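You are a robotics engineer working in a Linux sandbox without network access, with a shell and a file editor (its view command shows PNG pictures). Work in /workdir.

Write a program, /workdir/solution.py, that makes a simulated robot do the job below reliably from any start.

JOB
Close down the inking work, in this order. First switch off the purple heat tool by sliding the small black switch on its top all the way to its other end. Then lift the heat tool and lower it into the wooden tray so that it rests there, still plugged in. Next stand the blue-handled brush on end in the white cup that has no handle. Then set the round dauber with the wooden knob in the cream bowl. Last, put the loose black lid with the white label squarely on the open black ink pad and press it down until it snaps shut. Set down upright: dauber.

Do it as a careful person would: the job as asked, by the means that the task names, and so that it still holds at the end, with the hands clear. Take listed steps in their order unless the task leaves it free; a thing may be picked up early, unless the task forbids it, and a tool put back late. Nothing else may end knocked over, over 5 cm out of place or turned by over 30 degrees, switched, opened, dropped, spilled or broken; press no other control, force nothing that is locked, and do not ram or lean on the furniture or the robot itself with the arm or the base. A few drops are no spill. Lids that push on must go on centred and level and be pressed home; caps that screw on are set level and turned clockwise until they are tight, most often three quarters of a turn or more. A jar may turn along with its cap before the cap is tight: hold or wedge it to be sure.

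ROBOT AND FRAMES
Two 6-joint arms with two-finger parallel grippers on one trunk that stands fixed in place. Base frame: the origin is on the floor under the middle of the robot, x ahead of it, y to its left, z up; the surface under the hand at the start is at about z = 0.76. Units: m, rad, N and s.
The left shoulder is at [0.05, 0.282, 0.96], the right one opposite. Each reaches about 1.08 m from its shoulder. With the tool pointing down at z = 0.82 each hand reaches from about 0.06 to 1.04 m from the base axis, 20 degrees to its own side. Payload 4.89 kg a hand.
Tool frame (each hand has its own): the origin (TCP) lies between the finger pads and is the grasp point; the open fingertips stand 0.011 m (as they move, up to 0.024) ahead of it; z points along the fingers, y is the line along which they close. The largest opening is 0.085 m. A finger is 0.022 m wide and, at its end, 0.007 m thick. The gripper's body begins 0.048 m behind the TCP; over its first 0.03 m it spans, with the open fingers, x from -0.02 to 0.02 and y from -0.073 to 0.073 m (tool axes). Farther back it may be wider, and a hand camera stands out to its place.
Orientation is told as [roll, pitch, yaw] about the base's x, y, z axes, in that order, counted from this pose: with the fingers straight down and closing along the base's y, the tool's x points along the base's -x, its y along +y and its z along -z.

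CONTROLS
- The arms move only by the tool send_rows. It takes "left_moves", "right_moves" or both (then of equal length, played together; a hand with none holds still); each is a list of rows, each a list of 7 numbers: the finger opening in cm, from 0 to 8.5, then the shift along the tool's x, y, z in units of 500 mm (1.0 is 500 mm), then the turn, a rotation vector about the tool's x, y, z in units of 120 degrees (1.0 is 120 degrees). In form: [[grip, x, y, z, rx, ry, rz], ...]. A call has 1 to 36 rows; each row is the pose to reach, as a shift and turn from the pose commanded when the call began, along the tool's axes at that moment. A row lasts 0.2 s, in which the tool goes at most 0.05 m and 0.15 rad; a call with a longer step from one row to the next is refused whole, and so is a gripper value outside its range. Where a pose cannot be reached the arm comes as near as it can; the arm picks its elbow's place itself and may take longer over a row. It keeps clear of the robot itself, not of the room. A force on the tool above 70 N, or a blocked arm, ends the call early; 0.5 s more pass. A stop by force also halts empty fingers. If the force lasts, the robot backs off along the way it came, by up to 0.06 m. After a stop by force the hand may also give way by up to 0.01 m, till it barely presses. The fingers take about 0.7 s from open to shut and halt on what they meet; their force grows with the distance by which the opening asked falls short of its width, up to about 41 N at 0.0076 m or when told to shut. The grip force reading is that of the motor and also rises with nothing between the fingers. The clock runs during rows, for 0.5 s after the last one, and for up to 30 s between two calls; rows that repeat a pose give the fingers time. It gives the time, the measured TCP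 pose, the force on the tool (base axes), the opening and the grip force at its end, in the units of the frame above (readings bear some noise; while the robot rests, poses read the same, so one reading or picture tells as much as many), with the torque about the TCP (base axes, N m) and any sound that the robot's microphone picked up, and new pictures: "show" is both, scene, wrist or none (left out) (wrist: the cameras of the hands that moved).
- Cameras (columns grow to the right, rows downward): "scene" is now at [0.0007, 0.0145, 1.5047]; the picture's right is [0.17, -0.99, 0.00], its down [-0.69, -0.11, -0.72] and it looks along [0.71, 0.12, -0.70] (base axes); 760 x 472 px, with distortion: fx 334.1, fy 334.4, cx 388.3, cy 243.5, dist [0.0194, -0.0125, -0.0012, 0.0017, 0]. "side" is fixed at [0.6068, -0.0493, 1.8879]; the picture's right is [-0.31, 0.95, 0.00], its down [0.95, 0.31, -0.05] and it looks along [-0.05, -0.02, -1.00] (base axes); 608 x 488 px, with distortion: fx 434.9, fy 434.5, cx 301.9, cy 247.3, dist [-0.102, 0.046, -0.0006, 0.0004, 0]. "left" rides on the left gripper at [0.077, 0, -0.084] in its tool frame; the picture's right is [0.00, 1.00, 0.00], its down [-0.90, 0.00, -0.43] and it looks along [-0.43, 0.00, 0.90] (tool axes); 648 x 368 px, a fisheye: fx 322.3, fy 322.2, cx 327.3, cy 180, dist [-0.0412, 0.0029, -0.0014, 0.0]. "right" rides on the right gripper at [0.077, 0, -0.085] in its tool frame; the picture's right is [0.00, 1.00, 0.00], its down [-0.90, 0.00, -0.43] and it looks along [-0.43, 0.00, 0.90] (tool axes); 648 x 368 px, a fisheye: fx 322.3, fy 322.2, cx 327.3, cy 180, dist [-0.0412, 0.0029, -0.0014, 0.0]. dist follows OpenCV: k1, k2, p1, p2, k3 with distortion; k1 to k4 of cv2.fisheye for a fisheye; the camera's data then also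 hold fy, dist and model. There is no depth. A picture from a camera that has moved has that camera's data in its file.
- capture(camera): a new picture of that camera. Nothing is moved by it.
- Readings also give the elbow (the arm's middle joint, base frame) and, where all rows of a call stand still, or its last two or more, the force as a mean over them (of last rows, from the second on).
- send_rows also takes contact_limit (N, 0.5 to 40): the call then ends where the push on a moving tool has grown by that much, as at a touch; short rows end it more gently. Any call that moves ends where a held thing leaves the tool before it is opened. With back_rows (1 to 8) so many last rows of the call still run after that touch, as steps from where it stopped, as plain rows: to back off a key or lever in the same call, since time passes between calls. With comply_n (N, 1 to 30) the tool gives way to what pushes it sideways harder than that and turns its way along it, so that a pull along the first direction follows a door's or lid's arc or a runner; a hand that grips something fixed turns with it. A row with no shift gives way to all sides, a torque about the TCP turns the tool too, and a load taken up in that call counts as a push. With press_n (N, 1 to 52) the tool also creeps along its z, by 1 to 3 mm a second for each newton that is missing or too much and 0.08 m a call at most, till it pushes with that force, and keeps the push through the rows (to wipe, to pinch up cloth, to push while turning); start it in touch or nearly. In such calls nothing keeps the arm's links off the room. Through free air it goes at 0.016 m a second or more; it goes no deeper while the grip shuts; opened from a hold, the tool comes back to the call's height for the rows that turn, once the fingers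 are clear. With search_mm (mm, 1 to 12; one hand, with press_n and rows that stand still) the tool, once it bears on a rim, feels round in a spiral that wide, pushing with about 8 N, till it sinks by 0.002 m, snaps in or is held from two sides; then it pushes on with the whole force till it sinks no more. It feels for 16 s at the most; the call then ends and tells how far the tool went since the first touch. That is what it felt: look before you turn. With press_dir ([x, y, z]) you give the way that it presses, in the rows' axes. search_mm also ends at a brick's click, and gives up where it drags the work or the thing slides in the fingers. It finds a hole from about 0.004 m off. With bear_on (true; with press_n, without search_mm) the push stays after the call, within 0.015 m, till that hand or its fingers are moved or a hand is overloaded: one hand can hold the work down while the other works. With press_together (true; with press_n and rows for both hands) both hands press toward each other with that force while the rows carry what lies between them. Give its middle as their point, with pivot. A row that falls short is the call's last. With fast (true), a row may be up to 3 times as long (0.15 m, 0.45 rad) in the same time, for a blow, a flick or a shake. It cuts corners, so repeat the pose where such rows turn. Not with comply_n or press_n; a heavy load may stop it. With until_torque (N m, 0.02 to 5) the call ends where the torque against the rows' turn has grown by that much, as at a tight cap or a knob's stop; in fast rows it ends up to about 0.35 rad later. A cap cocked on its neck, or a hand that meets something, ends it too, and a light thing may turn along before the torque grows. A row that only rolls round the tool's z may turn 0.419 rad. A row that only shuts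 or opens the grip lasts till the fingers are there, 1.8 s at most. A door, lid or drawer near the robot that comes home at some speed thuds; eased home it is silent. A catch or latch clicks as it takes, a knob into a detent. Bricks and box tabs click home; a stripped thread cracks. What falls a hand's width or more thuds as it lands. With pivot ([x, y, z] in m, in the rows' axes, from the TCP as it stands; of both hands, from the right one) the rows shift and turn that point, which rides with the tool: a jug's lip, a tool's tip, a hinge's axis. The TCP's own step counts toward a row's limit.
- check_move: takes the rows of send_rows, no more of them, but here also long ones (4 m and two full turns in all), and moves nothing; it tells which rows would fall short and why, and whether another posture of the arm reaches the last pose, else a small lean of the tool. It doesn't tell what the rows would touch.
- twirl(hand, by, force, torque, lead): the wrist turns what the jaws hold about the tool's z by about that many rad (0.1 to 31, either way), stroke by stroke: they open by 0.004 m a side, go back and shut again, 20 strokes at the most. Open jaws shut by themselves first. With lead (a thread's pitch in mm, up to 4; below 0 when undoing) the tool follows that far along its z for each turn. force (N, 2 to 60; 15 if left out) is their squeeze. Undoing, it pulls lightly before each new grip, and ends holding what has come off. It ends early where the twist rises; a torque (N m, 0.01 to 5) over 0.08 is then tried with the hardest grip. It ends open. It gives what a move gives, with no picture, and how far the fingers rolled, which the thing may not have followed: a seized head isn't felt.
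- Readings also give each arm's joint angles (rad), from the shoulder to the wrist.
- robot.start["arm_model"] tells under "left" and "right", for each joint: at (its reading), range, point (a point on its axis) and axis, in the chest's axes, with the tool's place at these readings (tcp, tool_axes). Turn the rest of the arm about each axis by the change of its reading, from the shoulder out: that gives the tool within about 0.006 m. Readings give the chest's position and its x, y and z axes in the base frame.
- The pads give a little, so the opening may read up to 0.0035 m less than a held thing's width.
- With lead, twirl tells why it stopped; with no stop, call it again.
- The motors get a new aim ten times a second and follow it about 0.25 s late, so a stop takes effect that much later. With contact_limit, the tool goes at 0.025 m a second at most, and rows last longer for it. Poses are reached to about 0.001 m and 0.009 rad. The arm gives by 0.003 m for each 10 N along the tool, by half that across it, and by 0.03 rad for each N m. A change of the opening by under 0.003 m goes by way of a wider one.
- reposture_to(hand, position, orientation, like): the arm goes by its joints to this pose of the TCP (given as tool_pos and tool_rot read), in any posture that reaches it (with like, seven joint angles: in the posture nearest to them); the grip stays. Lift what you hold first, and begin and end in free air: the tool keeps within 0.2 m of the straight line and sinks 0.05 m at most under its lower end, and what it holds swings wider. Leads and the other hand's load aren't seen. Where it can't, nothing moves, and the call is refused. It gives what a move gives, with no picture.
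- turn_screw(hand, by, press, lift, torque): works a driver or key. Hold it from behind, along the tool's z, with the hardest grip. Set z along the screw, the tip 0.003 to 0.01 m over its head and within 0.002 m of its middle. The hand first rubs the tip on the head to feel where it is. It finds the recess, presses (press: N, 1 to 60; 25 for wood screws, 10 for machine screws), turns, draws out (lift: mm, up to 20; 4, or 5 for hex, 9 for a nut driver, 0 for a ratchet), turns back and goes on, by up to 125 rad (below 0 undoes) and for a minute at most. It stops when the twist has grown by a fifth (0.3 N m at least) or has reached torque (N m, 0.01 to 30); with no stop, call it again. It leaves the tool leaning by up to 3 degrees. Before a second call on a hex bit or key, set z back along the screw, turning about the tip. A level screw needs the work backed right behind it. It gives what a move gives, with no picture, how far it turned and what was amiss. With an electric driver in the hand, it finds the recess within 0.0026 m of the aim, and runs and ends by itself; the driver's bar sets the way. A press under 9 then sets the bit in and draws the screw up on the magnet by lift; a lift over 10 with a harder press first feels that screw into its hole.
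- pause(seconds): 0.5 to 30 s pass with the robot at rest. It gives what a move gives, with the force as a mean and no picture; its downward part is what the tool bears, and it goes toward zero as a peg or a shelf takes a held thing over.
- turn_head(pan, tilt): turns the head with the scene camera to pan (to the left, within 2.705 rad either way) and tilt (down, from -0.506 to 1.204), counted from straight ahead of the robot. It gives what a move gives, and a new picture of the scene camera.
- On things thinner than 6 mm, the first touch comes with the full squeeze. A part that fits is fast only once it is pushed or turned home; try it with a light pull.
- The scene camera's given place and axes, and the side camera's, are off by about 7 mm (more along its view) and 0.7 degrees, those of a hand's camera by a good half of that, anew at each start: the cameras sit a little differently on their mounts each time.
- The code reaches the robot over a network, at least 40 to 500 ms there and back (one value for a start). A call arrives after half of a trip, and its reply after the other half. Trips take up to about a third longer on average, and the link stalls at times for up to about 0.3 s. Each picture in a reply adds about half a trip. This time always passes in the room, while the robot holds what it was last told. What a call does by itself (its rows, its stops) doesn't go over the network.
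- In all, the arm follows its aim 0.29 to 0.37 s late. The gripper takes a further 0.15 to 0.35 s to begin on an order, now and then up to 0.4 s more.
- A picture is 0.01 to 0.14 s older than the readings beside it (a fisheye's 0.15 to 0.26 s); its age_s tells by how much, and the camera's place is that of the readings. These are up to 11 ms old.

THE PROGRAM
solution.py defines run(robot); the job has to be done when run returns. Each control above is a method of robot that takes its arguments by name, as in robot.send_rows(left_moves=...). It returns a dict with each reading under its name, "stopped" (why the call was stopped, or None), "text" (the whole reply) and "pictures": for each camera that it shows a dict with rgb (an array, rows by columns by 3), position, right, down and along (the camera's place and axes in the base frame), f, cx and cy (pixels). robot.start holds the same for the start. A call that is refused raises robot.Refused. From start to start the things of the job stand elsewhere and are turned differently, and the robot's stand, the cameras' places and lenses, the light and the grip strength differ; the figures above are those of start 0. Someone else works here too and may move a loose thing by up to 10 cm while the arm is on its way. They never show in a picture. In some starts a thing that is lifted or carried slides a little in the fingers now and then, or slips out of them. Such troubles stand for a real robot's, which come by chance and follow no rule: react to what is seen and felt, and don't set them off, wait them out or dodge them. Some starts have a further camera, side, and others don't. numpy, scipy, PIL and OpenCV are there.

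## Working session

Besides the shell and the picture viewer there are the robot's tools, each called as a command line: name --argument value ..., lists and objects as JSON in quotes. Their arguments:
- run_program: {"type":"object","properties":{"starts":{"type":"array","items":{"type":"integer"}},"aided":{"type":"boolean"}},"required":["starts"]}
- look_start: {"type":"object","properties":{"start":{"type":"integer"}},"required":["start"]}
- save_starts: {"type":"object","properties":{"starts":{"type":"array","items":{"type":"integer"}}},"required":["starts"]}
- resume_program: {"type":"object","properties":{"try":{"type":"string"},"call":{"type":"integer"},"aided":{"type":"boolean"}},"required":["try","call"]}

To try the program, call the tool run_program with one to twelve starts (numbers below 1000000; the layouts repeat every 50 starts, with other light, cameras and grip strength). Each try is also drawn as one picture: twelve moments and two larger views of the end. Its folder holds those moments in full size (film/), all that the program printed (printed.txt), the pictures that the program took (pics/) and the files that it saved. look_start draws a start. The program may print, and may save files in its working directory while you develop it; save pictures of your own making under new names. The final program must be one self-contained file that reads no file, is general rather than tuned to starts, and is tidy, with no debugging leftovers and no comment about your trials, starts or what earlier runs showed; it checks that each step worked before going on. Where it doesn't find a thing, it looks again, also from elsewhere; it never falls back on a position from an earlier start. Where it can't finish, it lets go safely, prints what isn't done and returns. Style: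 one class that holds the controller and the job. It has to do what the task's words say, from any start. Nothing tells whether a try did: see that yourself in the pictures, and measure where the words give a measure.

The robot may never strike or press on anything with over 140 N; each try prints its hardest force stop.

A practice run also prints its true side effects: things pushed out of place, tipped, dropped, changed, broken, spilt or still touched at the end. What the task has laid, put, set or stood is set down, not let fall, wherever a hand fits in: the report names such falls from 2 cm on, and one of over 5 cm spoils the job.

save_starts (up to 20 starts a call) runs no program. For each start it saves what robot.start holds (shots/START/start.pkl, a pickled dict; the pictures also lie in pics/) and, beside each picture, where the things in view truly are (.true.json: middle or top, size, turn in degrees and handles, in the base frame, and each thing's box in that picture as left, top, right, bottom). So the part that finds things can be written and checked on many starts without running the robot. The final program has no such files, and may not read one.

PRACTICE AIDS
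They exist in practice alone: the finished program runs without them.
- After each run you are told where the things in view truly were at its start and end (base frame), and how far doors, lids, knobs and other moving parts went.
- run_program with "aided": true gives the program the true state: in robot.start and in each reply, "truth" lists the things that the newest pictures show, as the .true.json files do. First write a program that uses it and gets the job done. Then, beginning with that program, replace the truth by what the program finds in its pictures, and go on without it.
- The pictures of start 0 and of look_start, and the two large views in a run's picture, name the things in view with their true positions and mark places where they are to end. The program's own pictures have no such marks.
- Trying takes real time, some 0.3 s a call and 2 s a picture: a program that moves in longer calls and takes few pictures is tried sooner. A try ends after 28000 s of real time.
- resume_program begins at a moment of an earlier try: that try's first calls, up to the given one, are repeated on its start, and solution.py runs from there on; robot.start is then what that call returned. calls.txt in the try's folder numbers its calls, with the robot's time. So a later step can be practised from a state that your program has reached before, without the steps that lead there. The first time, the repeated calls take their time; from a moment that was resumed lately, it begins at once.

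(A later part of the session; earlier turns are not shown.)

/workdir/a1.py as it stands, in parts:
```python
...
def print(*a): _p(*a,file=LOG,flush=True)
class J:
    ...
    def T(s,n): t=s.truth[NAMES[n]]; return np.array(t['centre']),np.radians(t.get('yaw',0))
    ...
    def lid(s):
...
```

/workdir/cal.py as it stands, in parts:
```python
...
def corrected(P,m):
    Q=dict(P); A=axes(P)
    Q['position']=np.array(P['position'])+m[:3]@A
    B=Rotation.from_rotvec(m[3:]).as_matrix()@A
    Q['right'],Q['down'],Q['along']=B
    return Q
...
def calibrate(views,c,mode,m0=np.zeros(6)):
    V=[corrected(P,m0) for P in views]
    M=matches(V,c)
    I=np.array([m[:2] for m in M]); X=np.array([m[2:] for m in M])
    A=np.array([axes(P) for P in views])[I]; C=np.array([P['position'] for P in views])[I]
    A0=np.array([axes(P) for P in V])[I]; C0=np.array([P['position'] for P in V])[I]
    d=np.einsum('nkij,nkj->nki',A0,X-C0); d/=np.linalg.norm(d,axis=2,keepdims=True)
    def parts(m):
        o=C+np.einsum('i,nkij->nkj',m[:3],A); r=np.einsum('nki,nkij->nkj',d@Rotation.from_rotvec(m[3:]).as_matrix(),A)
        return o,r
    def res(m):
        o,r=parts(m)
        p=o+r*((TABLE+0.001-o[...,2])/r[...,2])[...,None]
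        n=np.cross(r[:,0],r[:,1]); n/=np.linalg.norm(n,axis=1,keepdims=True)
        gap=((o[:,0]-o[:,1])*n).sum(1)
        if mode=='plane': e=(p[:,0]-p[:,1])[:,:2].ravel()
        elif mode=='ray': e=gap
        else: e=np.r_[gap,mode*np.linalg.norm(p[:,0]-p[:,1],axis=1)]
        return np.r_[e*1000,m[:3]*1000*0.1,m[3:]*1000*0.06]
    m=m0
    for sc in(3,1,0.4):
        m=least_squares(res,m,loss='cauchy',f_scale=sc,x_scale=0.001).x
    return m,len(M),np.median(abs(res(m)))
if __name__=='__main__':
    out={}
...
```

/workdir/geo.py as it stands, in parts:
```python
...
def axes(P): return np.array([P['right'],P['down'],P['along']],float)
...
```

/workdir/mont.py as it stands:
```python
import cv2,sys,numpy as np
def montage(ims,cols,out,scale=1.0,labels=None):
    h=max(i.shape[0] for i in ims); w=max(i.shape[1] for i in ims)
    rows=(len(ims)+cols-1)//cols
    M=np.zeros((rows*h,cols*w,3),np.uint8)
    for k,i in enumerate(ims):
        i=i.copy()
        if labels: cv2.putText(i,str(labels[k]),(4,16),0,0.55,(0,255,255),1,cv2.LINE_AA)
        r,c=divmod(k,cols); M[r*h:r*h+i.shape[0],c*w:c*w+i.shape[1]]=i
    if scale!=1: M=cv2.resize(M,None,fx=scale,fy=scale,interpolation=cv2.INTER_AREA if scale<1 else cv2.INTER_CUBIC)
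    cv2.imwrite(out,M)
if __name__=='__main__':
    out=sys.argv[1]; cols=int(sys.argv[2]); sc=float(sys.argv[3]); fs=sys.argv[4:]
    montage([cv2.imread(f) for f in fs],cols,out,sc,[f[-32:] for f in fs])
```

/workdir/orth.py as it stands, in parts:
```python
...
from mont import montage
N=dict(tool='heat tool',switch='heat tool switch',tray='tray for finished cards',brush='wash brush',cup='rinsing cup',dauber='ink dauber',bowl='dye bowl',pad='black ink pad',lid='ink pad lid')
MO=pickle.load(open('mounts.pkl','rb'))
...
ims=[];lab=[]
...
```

View /workdir/v/a.png

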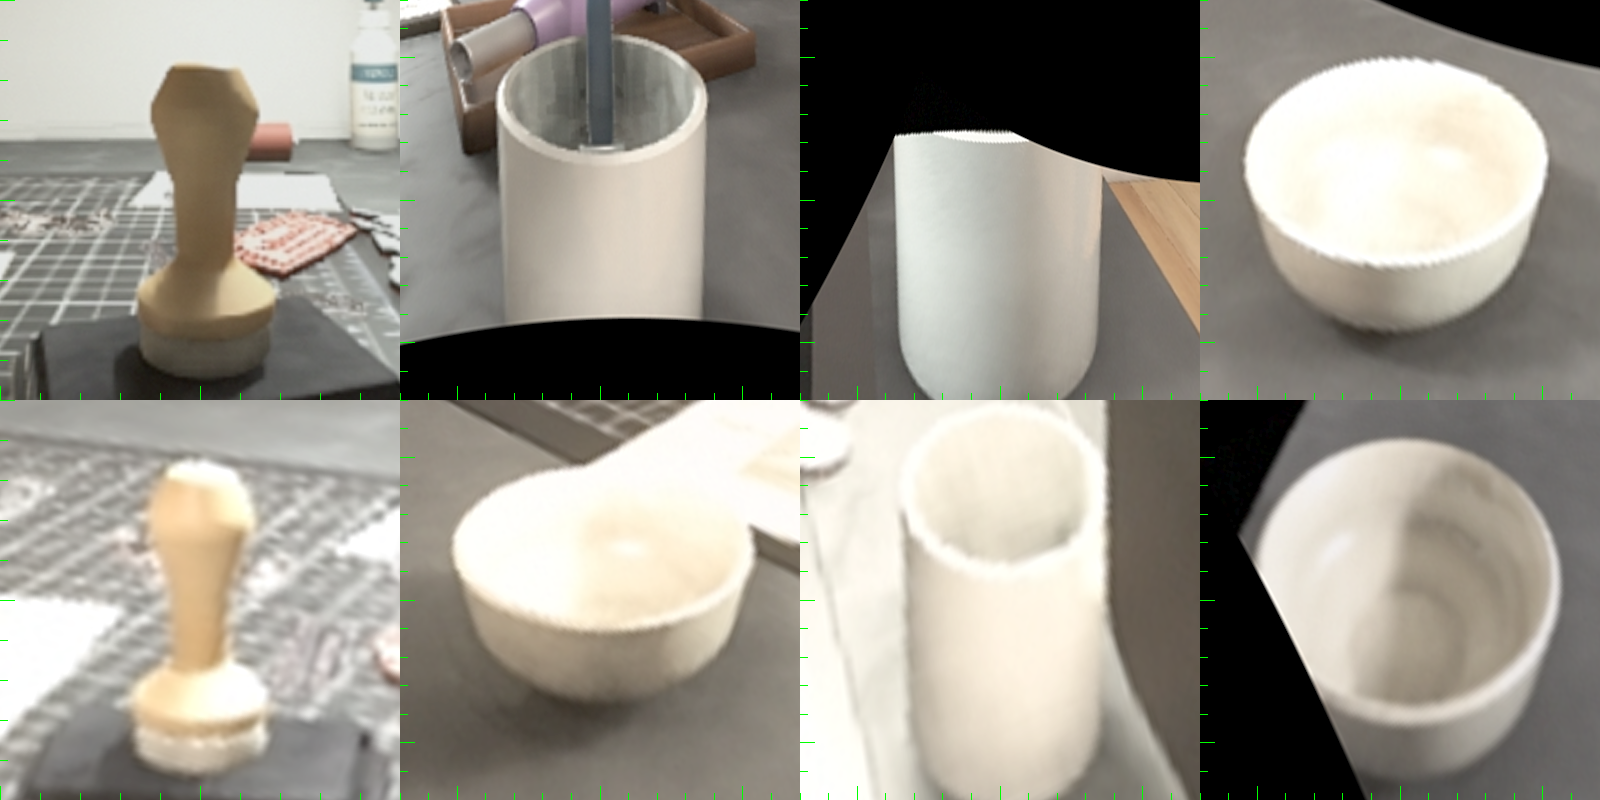

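```bash
mkdir -p /workdir/src && cd /workdir && cat > src/head.py <<'EOF'
"""Close down the inking work: heat tool, brush, dauber and ink pad lid.

Poses are 4 x 4 matrices in the base frame. Each thing is modelled as a few
convex parts, and is found by laying their outlines on the colour edges in
the pictures of the hand cameras.
"""
from itertools import combinations, product
from types import SimpleNamespace

import cv2
import numpy as np
from scipy.ndimage import map_coordinates
from scipy.optimize import least_squares
from scipy.spatial.transform import Rotation


def shifted(x=0.0, y=0.0, z=0.0):
    pose = np.eye(4)
    pose[:3, 3] = x, y, z
    return pose


def turned(axes, angles):
    pose = np.eye(4)
    pose[:3, :3] = Rotation.from_euler(axes, angles).as_matrix()
    return pose


def nudged(step):
    """The pose made of a shift and a rotation vector."""
    pose = shifted(*step[:3])
    pose[:3, :3] = Rotation.from_rotvec(step[3:]).as_matrix()
    return pose


def carry(pose, points):
    return np.asarray(points) @ pose[:3, :3].T + pose[:3, 3]


def yaw_of(pose):
    return np.arctan2(pose[1, 0], pose[0, 0])


def wrap(angle, period=2 * np.pi):
    return (angle + period / 2) % period - period / 2


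def unit(vectors):
    return vectors / (np.linalg.norm(vectors, axis=-1, keepdims=True) + 1e-12)


def lathe(axis, *profile):
    """Points on a round body, from pairs of place along the axis and radius."""
    angles = np.linspace(0, 2 * np.pi, 32, endpoint=False)
    points = [(at, r * np.cos(a), r * np.sin(a)) for at, r in profile for a in angles]
    return np.roll(points, "xyz".index(axis), axis=1)


def block(length, width, levels, corner=0.001, middle=0.0):
    """Points on a box with rounded upright corners."""
    angles = np.linspace(0, np.pi / 2, 5)
    return np.array([(middle + sx * (length / 2 - corner * (1 - np.cos(a))),
                      sy * (width / 2 - corner * (1 - np.sin(a))), z)
                     for sx, sy, a, z in product((1, -1), (1, -1), angles, levels)])


TABLE = 0.76
DOWN = np.diag([-1.0, 1.0, -1.0, 1.0])

# A tone weighs log red, green and blue so that a part exceeds what is around it.
PALE = (0.5, 0.5, 0.5)
DARK = (-1.0, -1.0, -1.0)
PURPLE = (2.0, -4.0, 2.0)
BLUE = (-2.5, 0.0, 2.5)
BROWN = (2.0, 0.0, -2.0)
BEECH = (2.5, 0.0, -2.0)
BLACK = (-3.0, 0.0, 1.0)

# parts: points and tone, the telling part first. rest: height of the origin over
# the table. level: height, over the origin, of the outline that is seen from above.
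# period: the turn after which it looks the same, 0 if it is round.
THINGS = {
    "heat tool": SimpleNamespace(rest=0.030, level=0.0, period=2 * np.pi, parts=[
        (lathe("x", (-0.056, 0.016), (-0.036, 0.025), (0.072, 0.026), (0.101, 0.018)), PURPLE),
        (lathe("x", (-0.102, 0.0125), (-0.06, 0.0125)), PALE)]),
    "switch": SimpleNamespace(rest=0.060, level=0.005, period=np.pi, parts=[
        (block(0.0145, 0.0125, (-0.003, 0.0055), 0.002), (-2.0, 2.0, -2.0))]),
    "tray": SimpleNamespace(rest=0.0, level=0.025, period=np.pi, parts=[
        (block(0.2, 0.14, (0.0, 0.025), 0.003), BROWN)]),
    "brush": SimpleNamespace(rest=0.005, level=0.0, period=2 * np.pi, parts=[
        (lathe("x", (-0.041, 0.005), (0.0, 0.0055), (0.05, 0.0045), (0.087, 0.0025)), BLUE),
        (block(0.022, 0.018, (-0.002, 0.002), 0.003, -0.077), BEECH)]),
    "cup": SimpleNamespace(rest=0.0, level=0.08, period=0.0, parts=[
        (lathe("z", (0.001, 0.033), (0.08, 0.0355)), PALE)]),
    "bowl": SimpleNamespace(rest=0.0, level=0.042, period=0.0, parts=[
        (lathe("z", (0.0, 0.028), (0.007, 0.038), (0.02, 0.047), (0.042, 0.0515)), PALE)]),
    "dauber": SimpleNamespace(rest=0.019, level=0.058, period=0.0, parts=[
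        (lathe("z", (0.04, 0.0075), (0.058, 0.0135), (0.069, 0.009)), BEECH),
        (lathe("z", (0.008, 0.0165), (0.014, 0.017), (0.022, 0.007)), BEECH),
        (lathe("z", (0.02, 0.007), (0.042, 0.0075)), BEECH)]),
    "lid": SimpleNamespace(rest=0.0, level=0.013, period=np.pi, parts=[
        (block(0.075, 0.051, (0.013,), 0.008), PALE),
        (block(0.092, 0.069, (0.0, 0.0125), 0.007), BLACK)]),
    "pad": SimpleNamespace(rest=0.002, level=0.017, period=np.pi, parts=[
        (block(0.078, 0.055, (0.017,), 0.003), (3.0, 3.0, 3.0))]),
}
EOF
cat > src/see.py <<'EOF'
    # ------------------------------------------------------------- cameras

    def view_of(self, hand, picture, tool, opening):
        """A picture of a hand camera, with what is needed to measure in it."""
        given = np.eye(4)
        given[:3] = np.transpose([picture[key] for key in ("right", "down", "along", "position")])
        view = SimpleNamespace(
            given=given, camera=given @ self.mount[hand], tool=tool, rgb=picture["rgb"],
            colour=np.log(picture["rgb"].astype(np.float32) + 12), dist=picture["dist"],
            focus=np.array([picture["f"], picture["fy"]]),
            middle=np.array([picture["cx"], picture["cy"]]))
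        rows, columns = np.indices(view.rgb.shape[:2])
        view.clear = np.uint8(np.hypot(columns - view.middle[0], rows - view.middle[1]) < 325)
        view.clear[[0, -1]] = view.clear[:, [0, -1]] = 0
        for part in self.fingers(opening):
            self.hide(view, carry(tool, part))
        return view

    @staticmethod
    def fingers(opening):
        """Corners of the two pads and of the links behind them, in the tool frame."""
        half = opening / 2
        tip = np.sqrt(0.057 ** 2 - (half - 0.005) ** 2) - 0.0325
        pad = list(product((-0.011, 0.011), (half, half + 0.008), (tip - 0.04, tip)))
        link = [*product((-0.016, 0.016), (half + 0.002, half + 0.028), (tip - 0.035,)),
                *product((-0.02, 0.02), (0.003, 0.04 + half * 0.8), (-0.055,))]
        return [np.multiply(part, (1, side, 1)) for part in (pad, link) for side in (1, -1)]

    @staticmethod
    def project(view, points):
        local = (points - view.camera[:3, 3]) @ view.camera[:3, :3]
        radius = np.hypot(local[..., 0], local[..., 1]) + 1e-9
        angle = np.arctan2(radius, local[..., 2])
        bent = angle * np.polyval([*view.dist[::-1], 1], np.minimum(angle, 1.5) ** 2)
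        return local[..., :2] * (bent / radius)[..., None] * view.focus + view.middle

    @staticmethod
    def sample(image, pixels):
        flat = pixels.reshape(-1, pixels.shape[-2], 2).astype(np.float32)
        values = cv2.remap(image, flat, None, cv2.INTER_LINEAR)
        return values.reshape(pixels.shape[:-1] + image.shape[2:])

    def outline(self, view, points, count=60):
        """Points round a convex body as the camera sees it, their pixels and outward normals."""
        rays = points - view.camera[:3, 3]
        ahead = unit(unit(rays).mean(axis=0))
        right = unit(np.cross(view.camera[:3, 1], ahead))
        flat = rays @ np.transpose([right, np.cross(ahead, right)]) / (rays @ ahead)[:, None]
        ring = cv2.convexHull(np.float32(flat), returnPoints=False)[:, 0]
        ring = np.append(ring, ring[0])
        way = np.append(0, np.cumsum(np.linalg.norm(np.diff(flat[ring], axis=0), axis=1)))
        stops = (np.arange(count) + np.array([[0.5], [0.4], [0.6]])) * way[-1] / count
        places = np.stack([np.interp(stops, way, column) for column in points[ring].T], axis=-1)
        pixels, before, after = self.project(view, places)
        return places[0], pixels, unit((after - before)[:, ::-1] * (1, -1))

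    def hide(self, view, points, margin=4):
        """Mark the pixels that a convex body covers as telling nothing."""
        _, pixels, normals = self.outline(view, points)
        cv2.fillPoly(view.clear, [np.int32(pixels + margin * normals)], 0)

    @staticmethod
    def plane(middle, span, height, cell):
        """A level grid of points, with x along its columns and y along its rows."""
        xs, ys = (np.arange(-reach, reach, cell) + at for at, reach in zip(middle, span))
        return np.stack(np.broadcast_arrays(xs, ys[:, None], height), axis=-1)

    # ------------------------------------------------------------- finding

    def edges(self, view, parts, pose, reach):
        """For each visible outline point: place, normal, and offset and strength of its edge."""
        outlines = [self.outline(view, carry(pose, points)) for points, _ in parts]
        offsets = np.arange(-reach - 1.5, reach + 1.6, 0.5)
        found = []
        for (places, pixels, normals), (_, tone) in zip(outlines, parts):
            keep = np.ones(len(pixels), bool)
            for (_, others, _), (_, other_tone) in zip(outlines, parts):
                if others is not pixels and other_tone == tone:
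                    ring = np.float32(others)
                    keep &= [cv2.pointPolygonTest(ring, tuple(at), True) < -1 for at in pixels]
            track = pixels[:, None] + offsets[:, None] * normals[:, None]
            clear = self.sample(view.clear, track) > 0
            profile = self.sample(view.colour, track) @ np.array(tone)
            drop = (profile[:, :-4] - profile[:, 4:]) * clear[:, :-4] * clear[:, 4:]
            favour = 1 / (1 + (offsets[3:-3] / reach) ** 2)
            best = np.argmax(drop[:, 1:-1] * favour, axis=1)
            low, top, high = (drop[np.arange(len(best)), best + k] for k in range(3))
            fine = np.clip((high - low) / np.maximum(4 * top - 2 * low - 2 * high, 1e-6), -1, 1)
            rows = np.column_stack([places, normals, offsets[3 + best] + fine / 2,
                                    np.clip(top / 0.3, 0, 1), np.full(len(best), 1 / keep.sum().clip(20))])
            found.append(rows[keep & clear[:, len(offsets) // 2]])
        return np.vstack(found)

    def fit(self, name, views, pose, slack=FLAT, reach=8.0):
        """Refine a pose; slack tells how far it may shift and turn about its own axes.

        Returns the pose and the share of the visible outline that lies on edges.
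        """
        parts, slack, total = THINGS[name].parts, np.array(slack), np.zeros(6)
        for span in (reach, reach, reach / 2, 3.0, 2.0):
            slopes, seen = [], []
            for view in views:
                rows = self.edges(view, parts, pose, span)
                local = carry(np.linalg.inv(pose), rows[:, :3])
                moved = [carry(pose @ nudged(step), local) for step in np.diag(slack) * 0.01]
                flow = self.project(view, np.array(moved)) - self.project(view, rows[:, :3])
                slopes.append((flow * rows[:, 3:5]).sum(axis=-1).T * 100)
                seen.append(rows[:, 5:])
            slopes, (offset, strength, share) = np.vstack(slopes), np.vstack(seen).T
            step, scale = np.zeros(6), span
            for _ in range(6):
                weight = strength ** 2 / (1 + ((offset - slopes @ step) / scale) ** 2) ** 2 / 4
                normal = (slopes.T * weight) @ slopes + np.eye(6)
                step = np.linalg.solve(normal, slopes.T @ (weight * offset) - total)
                scale = max(scale * 0.75, span / 3, 1.0)
            total += step
            pose = pose @ nudged(step * slack)
        hit = strength * (abs(offset - slopes @ step) < 1.3)
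        return pose, hit @ share / max(share.sum(), 0.3 * len(parts))

    def candidates(self, name, views, middle, span, stance, count=4, cell=0.002):
        """Poses at which the outline from above matches the views best."""
        thing = THINGS[name]
        points, tone = thing.parts[0]
        grid = self.plane(middle, span, TABLE + stance[2, 3] + thing.level * stance[2, 2], cell)
        field, cover = np.zeros(grid.shape[:2] + (2,), np.float32), np.zeros(grid.shape[:2])
        for view in views:
            pixels = self.project(view, grid)
            shade = cv2.GaussianBlur(self.sample(view.colour, pixels) @ np.float32(tone), (0, 0), 0.9)
            clear = cv2.erode(self.sample(view.clear, pixels), np.ones((5, 5)))
            slope = np.stack(np.gradient(shade)[::-1], axis=-1)
            field -= slope * (clear / (np.linalg.norm(slope, axis=-1) + 0.1))[..., None]
            cover += clear
        field /= (cover + 0.3)[..., None]
        ring = cv2.convexHull(np.float32(carry(stance, points)[:, :2] / cell))[:, 0]
        size = int(np.linalg.norm(ring, axis=1).max()) + 4
        field = cv2.copyMakeBorder(field, size, size, size, size, cv2.BORDER_CONSTANT)
        period = thing.period if stance[2, 2] > 0.9 else 2 * np.pi
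        yaws = np.arange(0, period or 0.01, 0.09)
        scores = []
        for yaw in yaws:
            stamp = np.zeros((2 * size + 1, 2 * size + 1), np.uint8)
            corners = np.int32((ring @ turned("z", yaw)[:2, :2].T + size) * 16)
            cv2.fillConvexPoly(stamp, corners, 255, shift=4)
            slope = np.stack(np.gradient(cv2.GaussianBlur(np.float32(stamp), (0, 0), 0.7))[::-1], axis=-1)
            slope /= -np.linalg.norm(slope, axis=-1).sum()
            scores.append(cv2.matchTemplate(field, slope, cv2.TM_CCORR))
        best, turn = np.max(scores, axis=0), np.argmax(scores, axis=0)
        for _ in range(count):
            column, row = cv2.minMaxLoc(best)[3]
            pose = shifted(*grid[row, column, :2], TABLE) @ turned("z", yaws[turn[row, column]])
            yield pose @ stance, best[row, column]
            if period > 4:
                yield pose @ turned("z", np.pi) @ shifted(-2 * cell * ring[:, 0].mean()) @ stance, 0
            cv2.circle(best, (column, row), 8, -1, -1)
EOF
cat > lab.py <<'EOF'
import glob,pickle,time,sys
src=open('/workdir/src/head.py').read()+'\nFLAT=(0.02,0.02,0,0,0,0.2)\nclass Job:\n'+open('/workdir/src/see.py').read()
exec(compile(src,'job','exec'))
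from mont import montage
N={'heat tool':'heat tool','switch':'heat tool switch','tray':'tray for finished cards','brush':'wash brush','cup':'rinsing cup','dauber':'ink dauber','bowl':'dye bowl','pad':'black ink pad','lid':'ink pad lid'}
RUNS=sorted(glob.glob('/workdir/runs/00[89]_start*'),key=lambda d:int(d.split('start')[1]))
MO=pickle.load(open('/workdir/mounts.pkl','rb'))
def job(d,mode='ray'):
    j=Job.__new__(Job); d=d.replace('/workdir/','')
    j.mount={h:nudged(np.r_[MO[d,h,mode][:3],-MO[d,h,mode][3:]]) for h in('left','right')}
    return j
def load(j,d,*pats):
    out=[]
    for pat in pats:
      for f in sorted(glob.glob(f'{d}/{pat}.pkl')):
        P=pickle.load(open(f,'rb')); T=np.eye(4); T[:3,3],T[:3,:3]=P['tool']
        v=j.view_of(P['hand'],P,T,P['width']); v.truth=P['truth']; v.hand=P['hand']; v.tag=P['tag']; out.append(v)
    return out
def true(v,name):
    t=v.truth[N[name]]; yaw=np.radians(v.truth['heat tool']['yaw'] if name=='switch' else t['yaw'])
    return shifted(*t['centre'][:2],TABLE+THINGS[name].rest)@turned('z',yaw)
def err(name,p,t):
    e=np.linalg.inv(t)@p; per=THINGS[name].period
    if not per: return np.r_[(p-t)[:3,3]*1000,0]
    return np.r_[e[:3,3]*1000,np.degrees(wrap(yaw_of(e),per))]
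def draw(j,v,items,mask=True):
    im=v.rgb[...,::-1].copy()
    if mask: im[v.clear==0]=im[v.clear==0]//2+np.uint8([60,0,0])
    for name,p in items:
        for r in j.edges(v,THINGS[name].parts,p,2.0):
            u=j.project(v,r[:3]); cv2.circle(im,(int(u[0]*16),int(u[1]*16)),12,(0,255,0) if r[6]>0.5 and abs(r[5])<1.3 else (0,0,255),-1,cv2.LINE_AA,4)
    return im
np.set_printoptions(precision=1,suppress=True,linewidth=200)
EOF
python3 - <<'EOF'
from lab import *
d=RUNS[3]; j=job(d); ims=[]
for pat,names in(('00_*',['heat tool','tray','lid','brush','cup']),('04_*',['brush','cup','bowl','dauber','lid']),('09_*',['heat tool','switch']),('11_*',['heat tool','switch']),('18_*',['brush','cup']),('19_*',['brush']),('27_*',['dauber','pad']),('28_*',['dauber']),('37_*',['lid'])):
    v=load(j,d,pat)[0]; ims.append(draw(j,v,[(n,true(v,n)) for n in names]))
montage(ims,3,'v/a.png',0.95)
EOF
```

```text
(no output)
```

View /workdir/v/a.png

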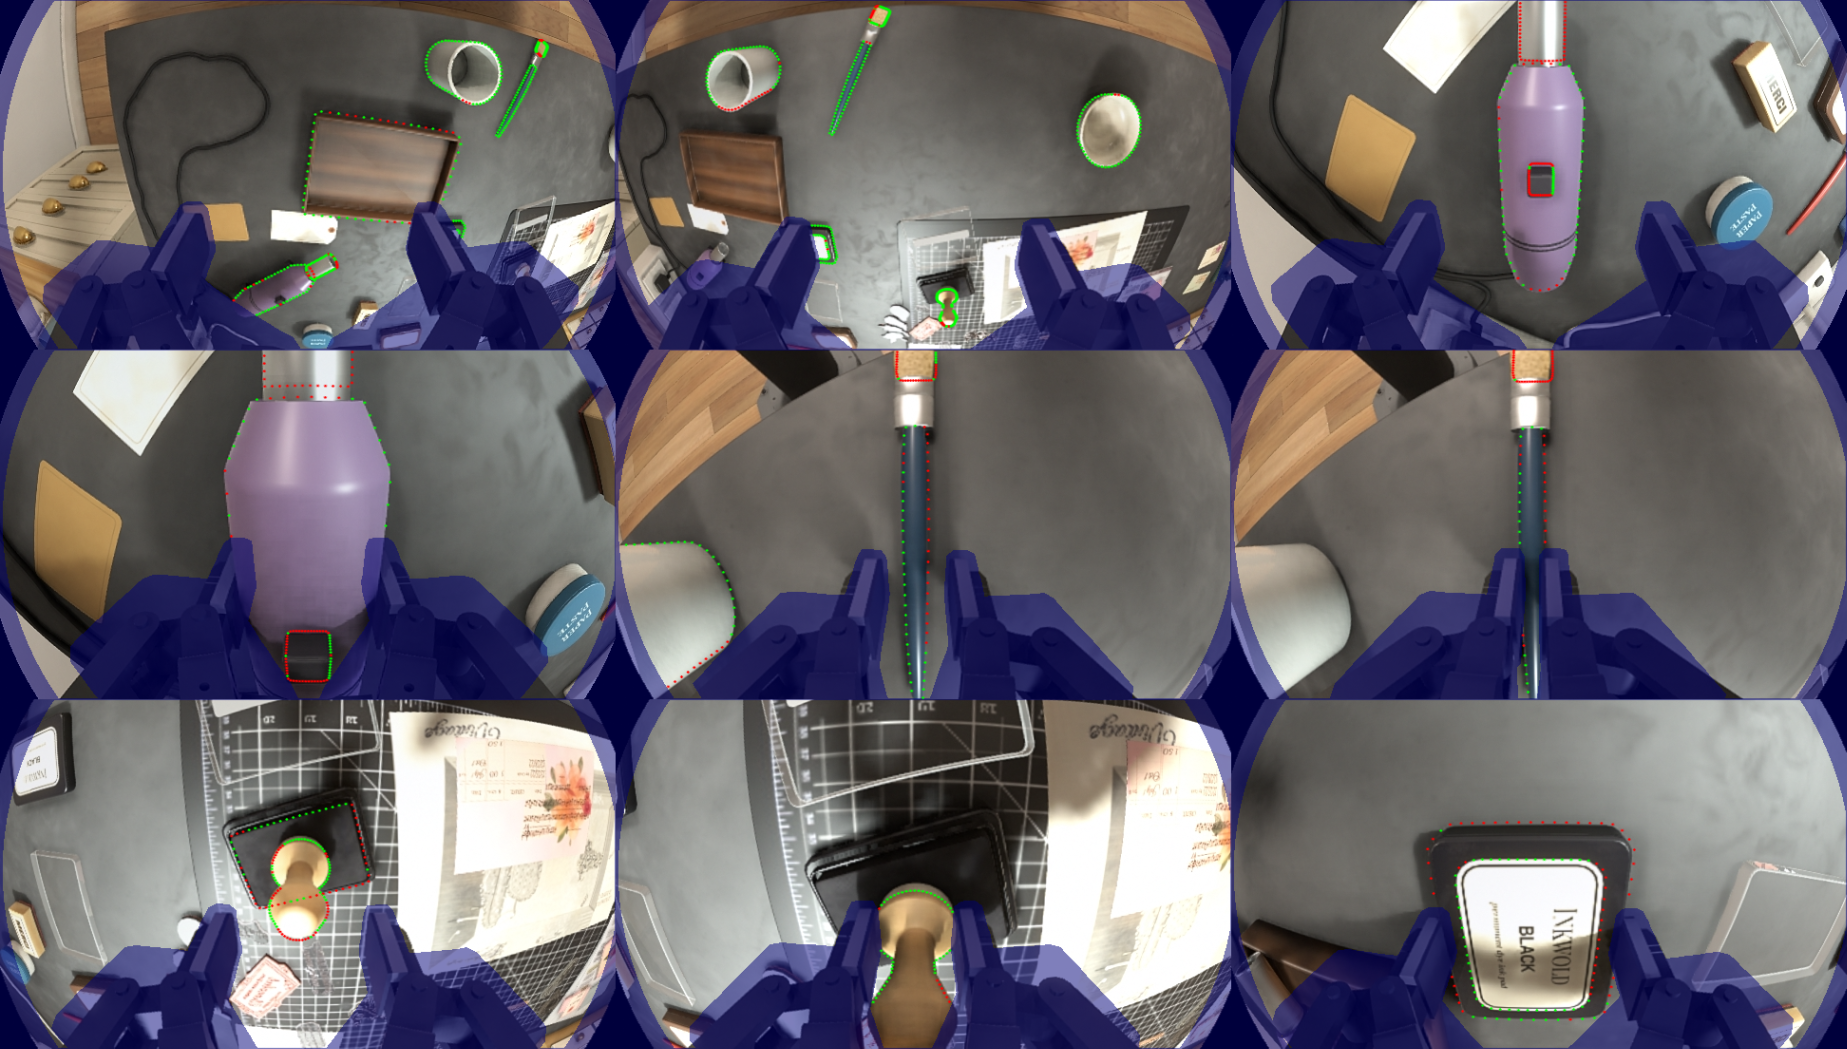

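```bash
cd /workdir && cat > truemount.py <<'EOF'
from lab import *
USE={'right':[('0[0-3]_*',['heat tool','tray','lid','cup','brush']),('0[89]_*',['heat tool']),('1[01]_*',['heat tool'])],
 'left':[('0[4-7]_*',['cup','bowl','lid','dauber']),('*_dauber',['dauber']),('*_dauber_near',['dauber']),('*_dauber_over',['bowl']),('*_dauber_done',['bowl']),('*_pad_[abcde]',['pad']),('*_lid',['lid']),('*_lid_near',['lid']),('*_lid_grip',['lid']),('*_brush',['brush','cup']),('*_brush_above',['brush','cup']),('*_brush_at',['brush'])]}
for d in RUNS:
  for h in USE:
    j=job(d,sys.argv[1]); obs=[(v,n) for pat,ns in USE[h] for v in load(j,d,pat) for n in ns if N[n] in v.truth]
    keys=sorted({(n,tuple(v.truth[N[n]]['centre'][:2])) for v,n in obs}); x=np.zeros(6+3*len(keys)); M=j.mount[h]
    def place(x,v,n):
        k=6+3*keys.index((n,tuple(v.truth[N[n]]['centre'][:2]))); return true(v,n)@nudged([x[k],x[k+1],0,0,0,x[k+2]*10])
    for reach in(8,4,2.5):
        E=[]
        for v,n in obs:
            v.camera=v.given@M@nudged(x[:6]); p=place(x,v,n); r=j.edges(v,THINGS[n].parts,p,reach); r=r[r[:,6]>0.6]
            if len(r)>10: E.append((v,n,carry(np.linalg.inv(p),r[:,:3]),r[:,3:5],j.project(v,r[:,:3])+r[:,3:5]*r[:,5:6]))
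        def res(x):
            o=[x[6:]/0.0004*6]; B=M@nudged(x[:6])
            for v,n,loc,nr,px in E:
                v.camera=v.given@B; o.append(((j.project(v,carry(place(x,v,n),loc))-px)*nr).sum(1))
            return np.concatenate(o)
        npri=len(x)-6
        def loss(z):
            r=np.array([np.log1p(z),1/(1+z),-1/(1+z)**2]); r[:,:npri]=np.array([z[:npri],np.ones(npri),np.zeros(npri)]); return r
        x=least_squares(res,x,loss=loss,f_scale=reach/3,x_scale=0.001,max_nfev=5).x
    B=M@nudged(x[:6]); m=np.r_[B[:3,3],-Rotation.from_matrix(B[:3,:3]).as_rotvec()]; k=d.replace('/workdir/','')
    MO[k,h,'true']=m
    print(d[-7:],h[0],m*1000,'ray-true',(MO[k,h,'ray']-m)*1000,round(np.median(abs(res(x))),2))
pickle.dump(MO,open('mounts.pkl','wb'))
EOF
time python3 truemount.py ray
```

```text
_start1 r [ 5.8 -2.8  7.2  3.7 12.8  5.9] ray-true [-2.4  2.6 -0.4 -5.9 -6.6  3.9] 0.65
_start1 l [-3.3 -1.  -6.7 12.5  5.7 -5.9] ray-true [ 0.4  0.4  0.3 -2.3  0.7 -1.2] 0.74
_start2 r [-2.3  0.3  0.5  3.1  4.3  1.8] ray-true [ 0.7  1.2 -2.  -1.1  0.3 -6. ] 0.68
_start2 l [ 2.4 -1.7  7.4  2.1 -1.4 -1.1] ray-true [ 0.9  1.4  3.8 -1.1  2.4 -9.3] 0.59
_start3 r [ 6.2 -4.   8.1  2.7 -7.8  2.3] ray-true [ 1.1  0.9  1.1 -2.6  1.9 -4.7] 0.61
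_start3 l [ 1.   2.2  5.4  2.3 -5.2  2.2] ray-true [ 1.3  1.1 -1.8 -0.1  3.9 -6.8] 0.69
_start4 r [ 0.8  2.3 -0.7  0.7 -4.1 -0.7] ray-true [-0.7  1.5  0.3 -1.6 -1.8  3.4] 0.58
_start4 l [ 4.2 -0.7  2.5  0.4 -6.3 -0.5] ray-true [-0.8  0.1  1.2  1.1 -1.8  3. ] 0.63
_start5 r [ 3.  -0.5 -4.8  0.5 -4.4 -2.2] ray-true [-1.4  1.2  3.1 -2.2 -1.2  1.5] 0.59
_start5 l [ 1.1  2.2 -2.3  2.2  4.7  7.1] ray-true [-0.   0.8  2.6 -1.8  0.1 -1.1] 0.79
_start6 r [ 0.5 -4.7  7.9  8.2 -1.5 -9.6] ray-true [-0.9  2.3 -2.1 -4.4 -1.2  2.7] 0.54
_start6 l [-3.   3.9 -1.7  5.8  1.4  9.5] ray-true [ 0.5  0.6 -1.  -0.1  0.9 -3.6] 0.58
_start7 r [2.2 0.3 6.2 5.8 8.2 2.3] ray-true [ 0.3  1.8  0.4 -3.6 -1.1 -3.8] 0.67
_start7 l [-0.2  0.2 -5.5  0.9 -4.1  0.4] ray-true [ 0.4  0.6  1.6 -0.6  0.4 -4. ] 0.69
_start8 r [-2.7 -0.4  6.9  2.5 -0.  -7. ] ray-true [ 1.5  0.9  0.7 -1.2  3.   0.1] 0.56
_start8 l [ 2.9  2.9  1.8 -4.   7.2  5. ] ray-true [ 1.   1.3  0.3  0.5  2.7 -5.3] 0.73
_start9 r [-2.6  0.7  3.8 -8.2 -1.4  6.5] ray-true [ 1.6  0.5 -0.1  1.2  3.9 -6.6] 0.79
_start9 l [-0.8  1.1 -1.7  2.  -0.6 -8.7] ray-true [-0.6  1.5  1.6 -1.6 -1.7  4.4] 0.65
start10 r [ 1.7  1.2  6.1  2.4 -0.6 -4. ] ray-true [ 2.2  1.4  2.8 -1.4  5.  -1.9] 0.61
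start10 l [-2.8  1.8 -0.6  0.7 -1.4 -9.9] ray-true [ 1.9  1.9 -2.   0.   5.  -4.9] 0.77
start11 r [-1.6 -3.3 12.7  7.2 -8.4  0.5] ray-true [ 1.8  1.6  1.6 -1.9  4.4 -5.9] 0.5
start11 l [ 3.2  2.4 -1.1 -1.8 -6.   0.9] ray-true [ 1.2  0.6 -3.1  1.8  3.9 -4.1] 0.68
start12 r [  1.7  -0.1   1.9  10.2 -10.7  -7. ] ray-true [ 2.   2.9 -2.8 -6.1  6.7 11.3] 0.55
start12 l [-1.5  4.6  1.4 -0.9  2.9  2.4] ray-true [0.1 0.6 0.5 0.8 0.4 5.4] 0.67
real	0m39.735s
user	1m3.202s
sys	0m0.987s
```

```bash
cd /workdir && cat > dims.py <<'EOF'
from lab import *
from scipy.spatial import cKDTree
np.set_printoptions(precision=2)
S={
 'heat tool':(['0[0-3]_*','0[89]_*','1[01]_*'],[-56,16,-36,25,72,26,101,18,0],lambda p:lathe('x',p[0:2],p[2:4],p[4:6],p[6:8])+[0,0,p[8]],0),
 'switch':(['0[89]_*','1[01]_*'],[14.5,12.5,-3,5.5,0],lambda p:block(p[0],p[1],p[2:4],0.002,p[4]),0),
 'tray':(['0[0-3]_*','*tool_done'],[200,140,25,0],lambda p:block(p[0],p[1],(p[3],p[2]),0.003),0),
 'brush':(['*_brush','*_brush_above','*_brush_at'],[-41,5,5.5,4.5,87,2.5,0],lambda p:lathe('x',p[0:2],(0,p[2]),(0.05,p[3]),p[4:6])+[0,0,p[6]],0),
 'brush ':(['*_brush','*_brush_above','*_brush_at'],[22,18,-77,0],lambda p:block(p[0],p[1],(p[3]-0.002,p[3]+0.002),0.003,p[2]),1),
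 'cup':(['0[0-7]_*','*_brush','*_brush_above','*_brush_done'],[1,33,80,35.5],lambda p:lathe('z',p[0:2],p[2:4]),0),
 'bowl':(['0[4-7]_*','*_dauber_over','*_dauber_done','*_brush'],[38,47,42,51.5],lambda p:lathe('z',(0,0.028),(0.007,p[0]),(0.02,p[1]),p[2:4]),0),
 'dauber':(['0[4-7]_*','*_dauber','*_dauber_near'],[58,13.5,69,9],lambda p:lathe('z',(0.04,0.0075),p[0:2],p[2:4]),0),
 'dauber ':(['0[4-7]_*','*_dauber','*_dauber_near','*_dauber_grip'],[8,16.5,14,17],lambda p:lathe('z',p[0:2],p[2:4],(0.022,0.007)),1),
 'lid':(['*_lid','*_lid_near','*_lid_grip','0[0-3]_*'],[75,51,13,8,0,0],lambda p:block(p[0],p[1],(p[2],),p[3],p[4])+[0,p[5],0],0),
 'lid ':(['*_lid','*_lid_near','*_lid_grip'],[92,69,0,12.5,7,0,0],lambda p:block(p[0],p[1],p[2:4],p[4],p[5])+[0,p[6],0],1),
 'pad':(['*_pad_[abcde]'],[78,55,17,3,0,0],lambda p:block(p[0],p[1],(p[2],),p[3],p[4])+[0,p[5],0],0),
}
for key in sys.argv[1:] or S:
    pats,p0,f,k=S[key]; n=key.strip(); V=[]
    for d in RUNS:
        j=job(d,'true'); V+=[v for v in load(j,d,*pats) if N[n] in v.truth]
    p=np.array(p0)/1000
    for reach in(5,3):
        E=[]
        for v in V:
            T=true(v,n); r=j.edges(v,[(f(p),THINGS[n].parts[k][1])],T,reach); r=r[r[:,6]>0.8]
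            if len(r)>8: E.append((v,T,j.project(v,r[:,:3])+r[:,3:5]*r[:,5:6]))
        def res(p):
            o=[(p-np.array(p0)/1000)*300]; pts=f(p)
            for v,T,px in E:
                _,u,nr=j.outline(v,carry(T,pts),200); i=cKDTree(u).query(px)[1]; o.append(((px-u[i])*nr[i]).sum(1))
            return np.concatenate(o)
        p=least_squares(lambda q:res(p+q-1),np.ones(len(p)),loss='soft_l1',f_scale=0.7,diff_step=2e-4,x_scale=0.001,max_nfev=5).x-1+p
    print(key,p0,'->',p*1000,len(E),np.median(abs(res(p))).round(2),flush=True)
EOF
time python3 dims.py
```

```text
heat tool [-56, 16, -36, 25, 72, 26, 101, 18, 0] -> [-55.9   17.33 -37.19  25.51  72.96  26.44 100.84  19.79  -0.54] 94 0.65
switch [14.5, 12.5, -3, 5.5, 0] -> [13.1  13.66 -6.73  3.06  0.55] 48 0.73
tray [200, 140, 25, 0] -> [200.8  141.43  21.57   4.86] 60 0.78
brush [-41, 5, 5.5, 4.5, 87, 2.5, 0] -> [-40.8    4.94   5.25   4.23  85.83   2.62   0.01] 36 0.48
brush  [22, 18, -77, 0] -> [ 20.73  19.3  -77.66   1.31] 36 0.67
cup [1, 33, 80, 35.5] -> [ 2.67 33.56 79.88 36.19] 113 0.39
bowl [38, 47, 42, 51.5] -> [36.01 46.47 41.51 52.39] 74 0.39
dauber [58, 13.5, 69, 9] -> [56.33 13.56 61.8  12.14] 72 0.6
dauber  [8, 16.5, 14, 17] -> [10.2  18.11 12.52 18.01] 84 0.45
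lid [75, 51, 13, 8, 0, 0] -> [77.5  51.3  11.63  9.64  0.91  0.04] 83 0.53
lid  [92, 69, 0, 12.5, 7, 0, 0] -> [91.52 68.44 -0.23 11.51  6.99  0.15  0.18] 36 0.44
pad [78, 55, 17, 3, 0, 0] -> [76.46 53.69 16.42  3.85 -0.08 -0.3 ] 60 0.61
real	0m38.581s
user	0m37.950s
sys	0m3.857s
```

```bash
cd /workdir && python3 - <<'EOF'
import re
s=open('src/head.py').read()
s=s.replace('lathe("x", (-0.056, 0.016), (-0.036, 0.025), (0.072, 0.026), (0.101, 0.018))','lathe("x", (-0.056, 0.017), (-0.037, 0.0254), (0.073, 0.0263), (0.101, 0.0197))')
s=s.replace('block(0.0145, 0.0125, (-0.003, 0.0055), 0.002)','block(0.0133, 0.0133, (-0.006, 0.0035), 0.002)')
s=s.replace('block(0.2, 0.14, (0.0, 0.025), 0.003)','block(0.2005, 0.141, (0.004, 0.0225), 0.003)').replace('rest=0.0, level=0.025','rest=0.0, level=0.0225')
s=s.replace('(-0.041, 0.005), (0.0, 0.0055), (0.05, 0.0045), (0.087, 0.0025)','(-0.041, 0.005), (0.0, 0.0053), (0.05, 0.0043), (0.086, 0.0026)')
s=s.replace('block(0.022, 0.018, (-0.002, 0.002), 0.003, -0.077)','block(0.021, 0.019, (-0.001, 0.003), 0.003, -0.0775)')
s=s.replace('(0.001, 0.033), (0.08, 0.0355)','(0.002, 0.0335), (0.08, 0.0362)')
s=s.replace('(0.007, 0.038), (0.02, 0.047), (0.042, 0.0515)','(0.007, 0.036), (0.02, 0.0465), (0.042, 0.0523)')
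s=s.replace('(0.058, 0.0135), (0.069, 0.009)','(0.057, 0.0136), (0.066, 0.0095)').replace('(0.008, 0.0165), (0.014, 0.017)','(0.009, 0.0177), (0.013, 0.0177)')
s=s.replace('block(0.075, 0.051, (0.013,), 0.008)','block(0.077, 0.0513, (0.012,), 0.0095)').replace('block(0.092, 0.069, (0.0, 0.0125), 0.007)','block(0.0915, 0.0685, (0.0, 0.0115), 0.007)')
s=s.replace('block(0.078, 0.055, (0.017,), 0.003)','block(0.0765, 0.0537, (0.0165,), 0.004)')
open('src/head.py','w').write(s)
EOF
python3 truemount.py true | awk '{print $NF}' | tr '\n' ' '; python3 dims.py lid "lid " pad; cat > cal2.py <<'EOF'
from lab import *
def matches(j,views,c,cell=0.001,r=12,w=16):
    X=j.plane(c,(0.35,0.35),TABLE,cell); F=[]
    for v in views:
        uv=j.project(v,X); g=j.sample(cv2.cvtColor(v.rgb,cv2.COLOR_RGB2GRAY),uv)
        m=cv2.erode(j.sample(v.clear,uv),np.ones((15,15),np.uint8))
        F.append((g,m,cv2.goodFeaturesToTrack(g,400,0.004,8,mask=m,blockSize=7).reshape(-1,2).astype(int)))
    out=[]
    for i,k in combinations(range(len(views)),2):
        (a,ma,pts),(b,mb,_)=F[i],F[k]
        for u,v in pts:
            if min(u,v)<r+w or max(u,v)>=len(a)-r-w or not mb[v,u]: continue
            s=cv2.matchTemplate(b[v-r-w:v+r+w+1,u-r-w:u+r+w+1],a[v-r:v+r+1,u-r:u+r+1],cv2.TM_CCOEFF_NORMED)
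            _,top,_,(x,y)=cv2.minMaxLoc(s)
            if top<0.8 or min(x,y)<1 or max(x,y)>=2*w: continue
            dx=(s[y,x+1]-s[y,x-1])/2/(2*top-s[y,x+1]-s[y,x-1]); dy=(s[y+1,x]-s[y-1,x])/2/(2*top-s[y+1,x]-s[y-1,x])
            s[max(y-4,0):y+5,max(x-4,0):x+5]=0
            if s.max()>top-0.04: continue
            out.append((i,k,X[v,u],X[v,u]+cell*np.array([x+dx-w,y+dy-w,0])))
    return out
def solve(views,M,m0,wp,ff=False):
    I=np.array([m[:2] for m in M]); X=np.array([m[2:] for m in M])
    G=np.array([v.given for v in views])[I]; C=np.array([v.camera for v in views])[I]
    d=unit(np.einsum('nkij,nki->nkj',C[...,:3,:3],X-C[...,:3,3])); dist=np.linalg.norm(X-C[...,:3,3],axis=2).mean(1)
    def parts(m):
        B=G@nudged(m[:6]); dd=d
        if ff:
            t=np.arccos(d[...,2:])*(1+m[6]); dd=np.concatenate([unit(d[...,:2])*np.sin(t),np.cos(t)],-1)
        o=B[...,:3,3]; r=np.einsum('nkij,nkj->nki',B[...,:3,:3],dd)
        n=unit(np.cross(r[:,0],r[:,1])); base=o[:,1]-o[:,0]
        gap=(base*n).sum(1); t=(np.cross(base,r[:,1])*n).sum(1)/np.linalg.norm(np.cross(r[:,0],r[:,1]),axis=1)
        z=o[:,0,2]+t*r[:,0,2]
        return gap/t*322,z
    def res(m):
        g,z=parts(m)
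        return np.r_[g,(z-TABLE-0.001)*wp,m[:3]*100,m[3:6]*60]
    m=np.r_[m0,0][:6+ff]
    for sc in(2,0.8,0.35): m=least_squares(res,m,loss='cauchy',f_scale=sc,x_scale=0.001).x
    return m,parts(m)
if __name__=='__main__':
  R={}
  for d in RUNS:
    k=d.replace('/workdir/','')
    for h,pats,c in(('right',['0[0-3]_*','08_*'],(0.68,-0.15)),('left',['0[4-7]_*','*pad_[ab]'],(0.68,0.15))):
      t=MO[k,h,'true']*[1,1,1,-1,-1,-1]
      for extra in(0,1):
        j=job(d); j.mount[h]=np.eye(4); V=load(j,d,*pats[:1+extra]); M=matches(j,V,c); m,_=solve(V,M,np.zeros(6),0)
        for v in V: v.camera=v.given@nudged(m)
        M=matches(j,V,c)
        for wp,ff in((0,0),(150,0),(150,1)):
            m2,(g,z)=solve(V,M,m,wp,ff); R.setdefault((h,extra,wp,ff),[]).append(np.r_[(m2[:6]-t)*1000,m2[6]*1000 if ff else 0,np.median(abs(g))*10])
            if wp and not ff: MO[k,h,f'cal{extra}']=m2*[1,1,1,-1,-1,-1]
  for k,v in R.items(): print(k,np.mean(v,0),np.std(v,0))
  pickle.dump(MO,open('mounts.pkl','wb'))
EOF
time python3 cal2.py
```

```text
0.51 0.38 0.49 0.39 0.5 0.45 0.48 0.42 0.48 0.49 0.46 0.35 0.53 0.41 0.56 0.45 0.55 0.42 0.49 0.47 0.43 0.42 0.49 0.42 lid [75, 51, 13, 8, 0, 0] -> [77.47 51.25 11.62  9.61  0.83  0.01] 83 0.5
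lid  [92, 69, 0, 12.5, 7, 0, 0] -> [91.66 68.56 -0.52 11.29  7.07  0.19  0.15] 36 0.37
pad [78, 55, 17, 3, 0, 0] -> [76.3  53.64 16.47  3.79 -0.15 -0.29] 60 0.58
('right', 0, 0, 0) [ 0.3  0.9 -1.   1.  -0.7  0.6  0.   3.4] [1.2 0.6 1.8 1.4 3.1 4.2 0.  0.7]
('right', 0, 150, 0) [ 0.2  0.7 -0.5  1.3 -0.4 -0.5  0.   3.5] [1.2 0.6 1.8 1.6 3.1 4.  0.  0.8]
('right', 0, 150, 1) [  0.1   0.3  -1.8  -0.1  -0.2  -0.7 -12.6   3.7] [ 1.3  0.7  2.   1.7  3.3  4.2 10.1  0.9]
('right', 1, 0, 0) [ 0.5  0.8 -0.5  1.  -1.1  1.   0.   3.7] [1.2 0.7 0.9 1.6 3.3 2.2 0.  0.7]
('right', 1, 150, 0) [ 0.5  0.7 -0.2  1.2 -1.2  0.5  0.   3.8] [1.2 0.6 0.8 1.7 3.3 2.1 0.  0.6]
('right', 1, 150, 1) [ 0.5  0.5 -1.2  0.8 -1.2  0.4 -2.8  3.8] [1.3 0.5 1.8 1.7 3.5 2.1 3.8 0.7]
('left', 0, 0, 0) [ 0.7  1.1 -0.7  1.2 -2.   0.7  0.   1.8] [0.7 0.4 2.4 0.9 2.  4.2 0.  0.3]
('left', 0, 150, 0) [ 0.9  0.7  4.7  2.5 -2.4  0.8  0.   2.2] [0.6 0.4 3.5 0.9 1.9 3.9 0.  0.5]
('left', 0, 150, 1) [  0.9   0.2   2.2   1.2  -2.3   0.6 -10.8   2.2] [0.6 0.4 3.7 1.  1.6 3.8 7.8 0.5]
('left', 1, 0, 0) [ 0.2  1.2 -2.1  0.7 -0.9 -1.3  0.   1.7] [0.3 0.5 0.6 0.5 1.2 1.1 0.  0.2]
('left', 1, 150, 0) [ 0.1 -0.   0.8  0.9 -0.9 -0.1  0.   2.2] [0.3 0.2 0.5 0.6 1.2 1.3 0.  0.4]
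('left', 1, 150, 1) [ 0.1 -0.1 -0.1  0.6 -0.9 -0.4 -1.9  2.1] [0.3 0.2 0.5 0.7 1.2 1.4 1.6 0.3]
real	1m6.298s
user	1m13.167s
sys	0m3.838s
```

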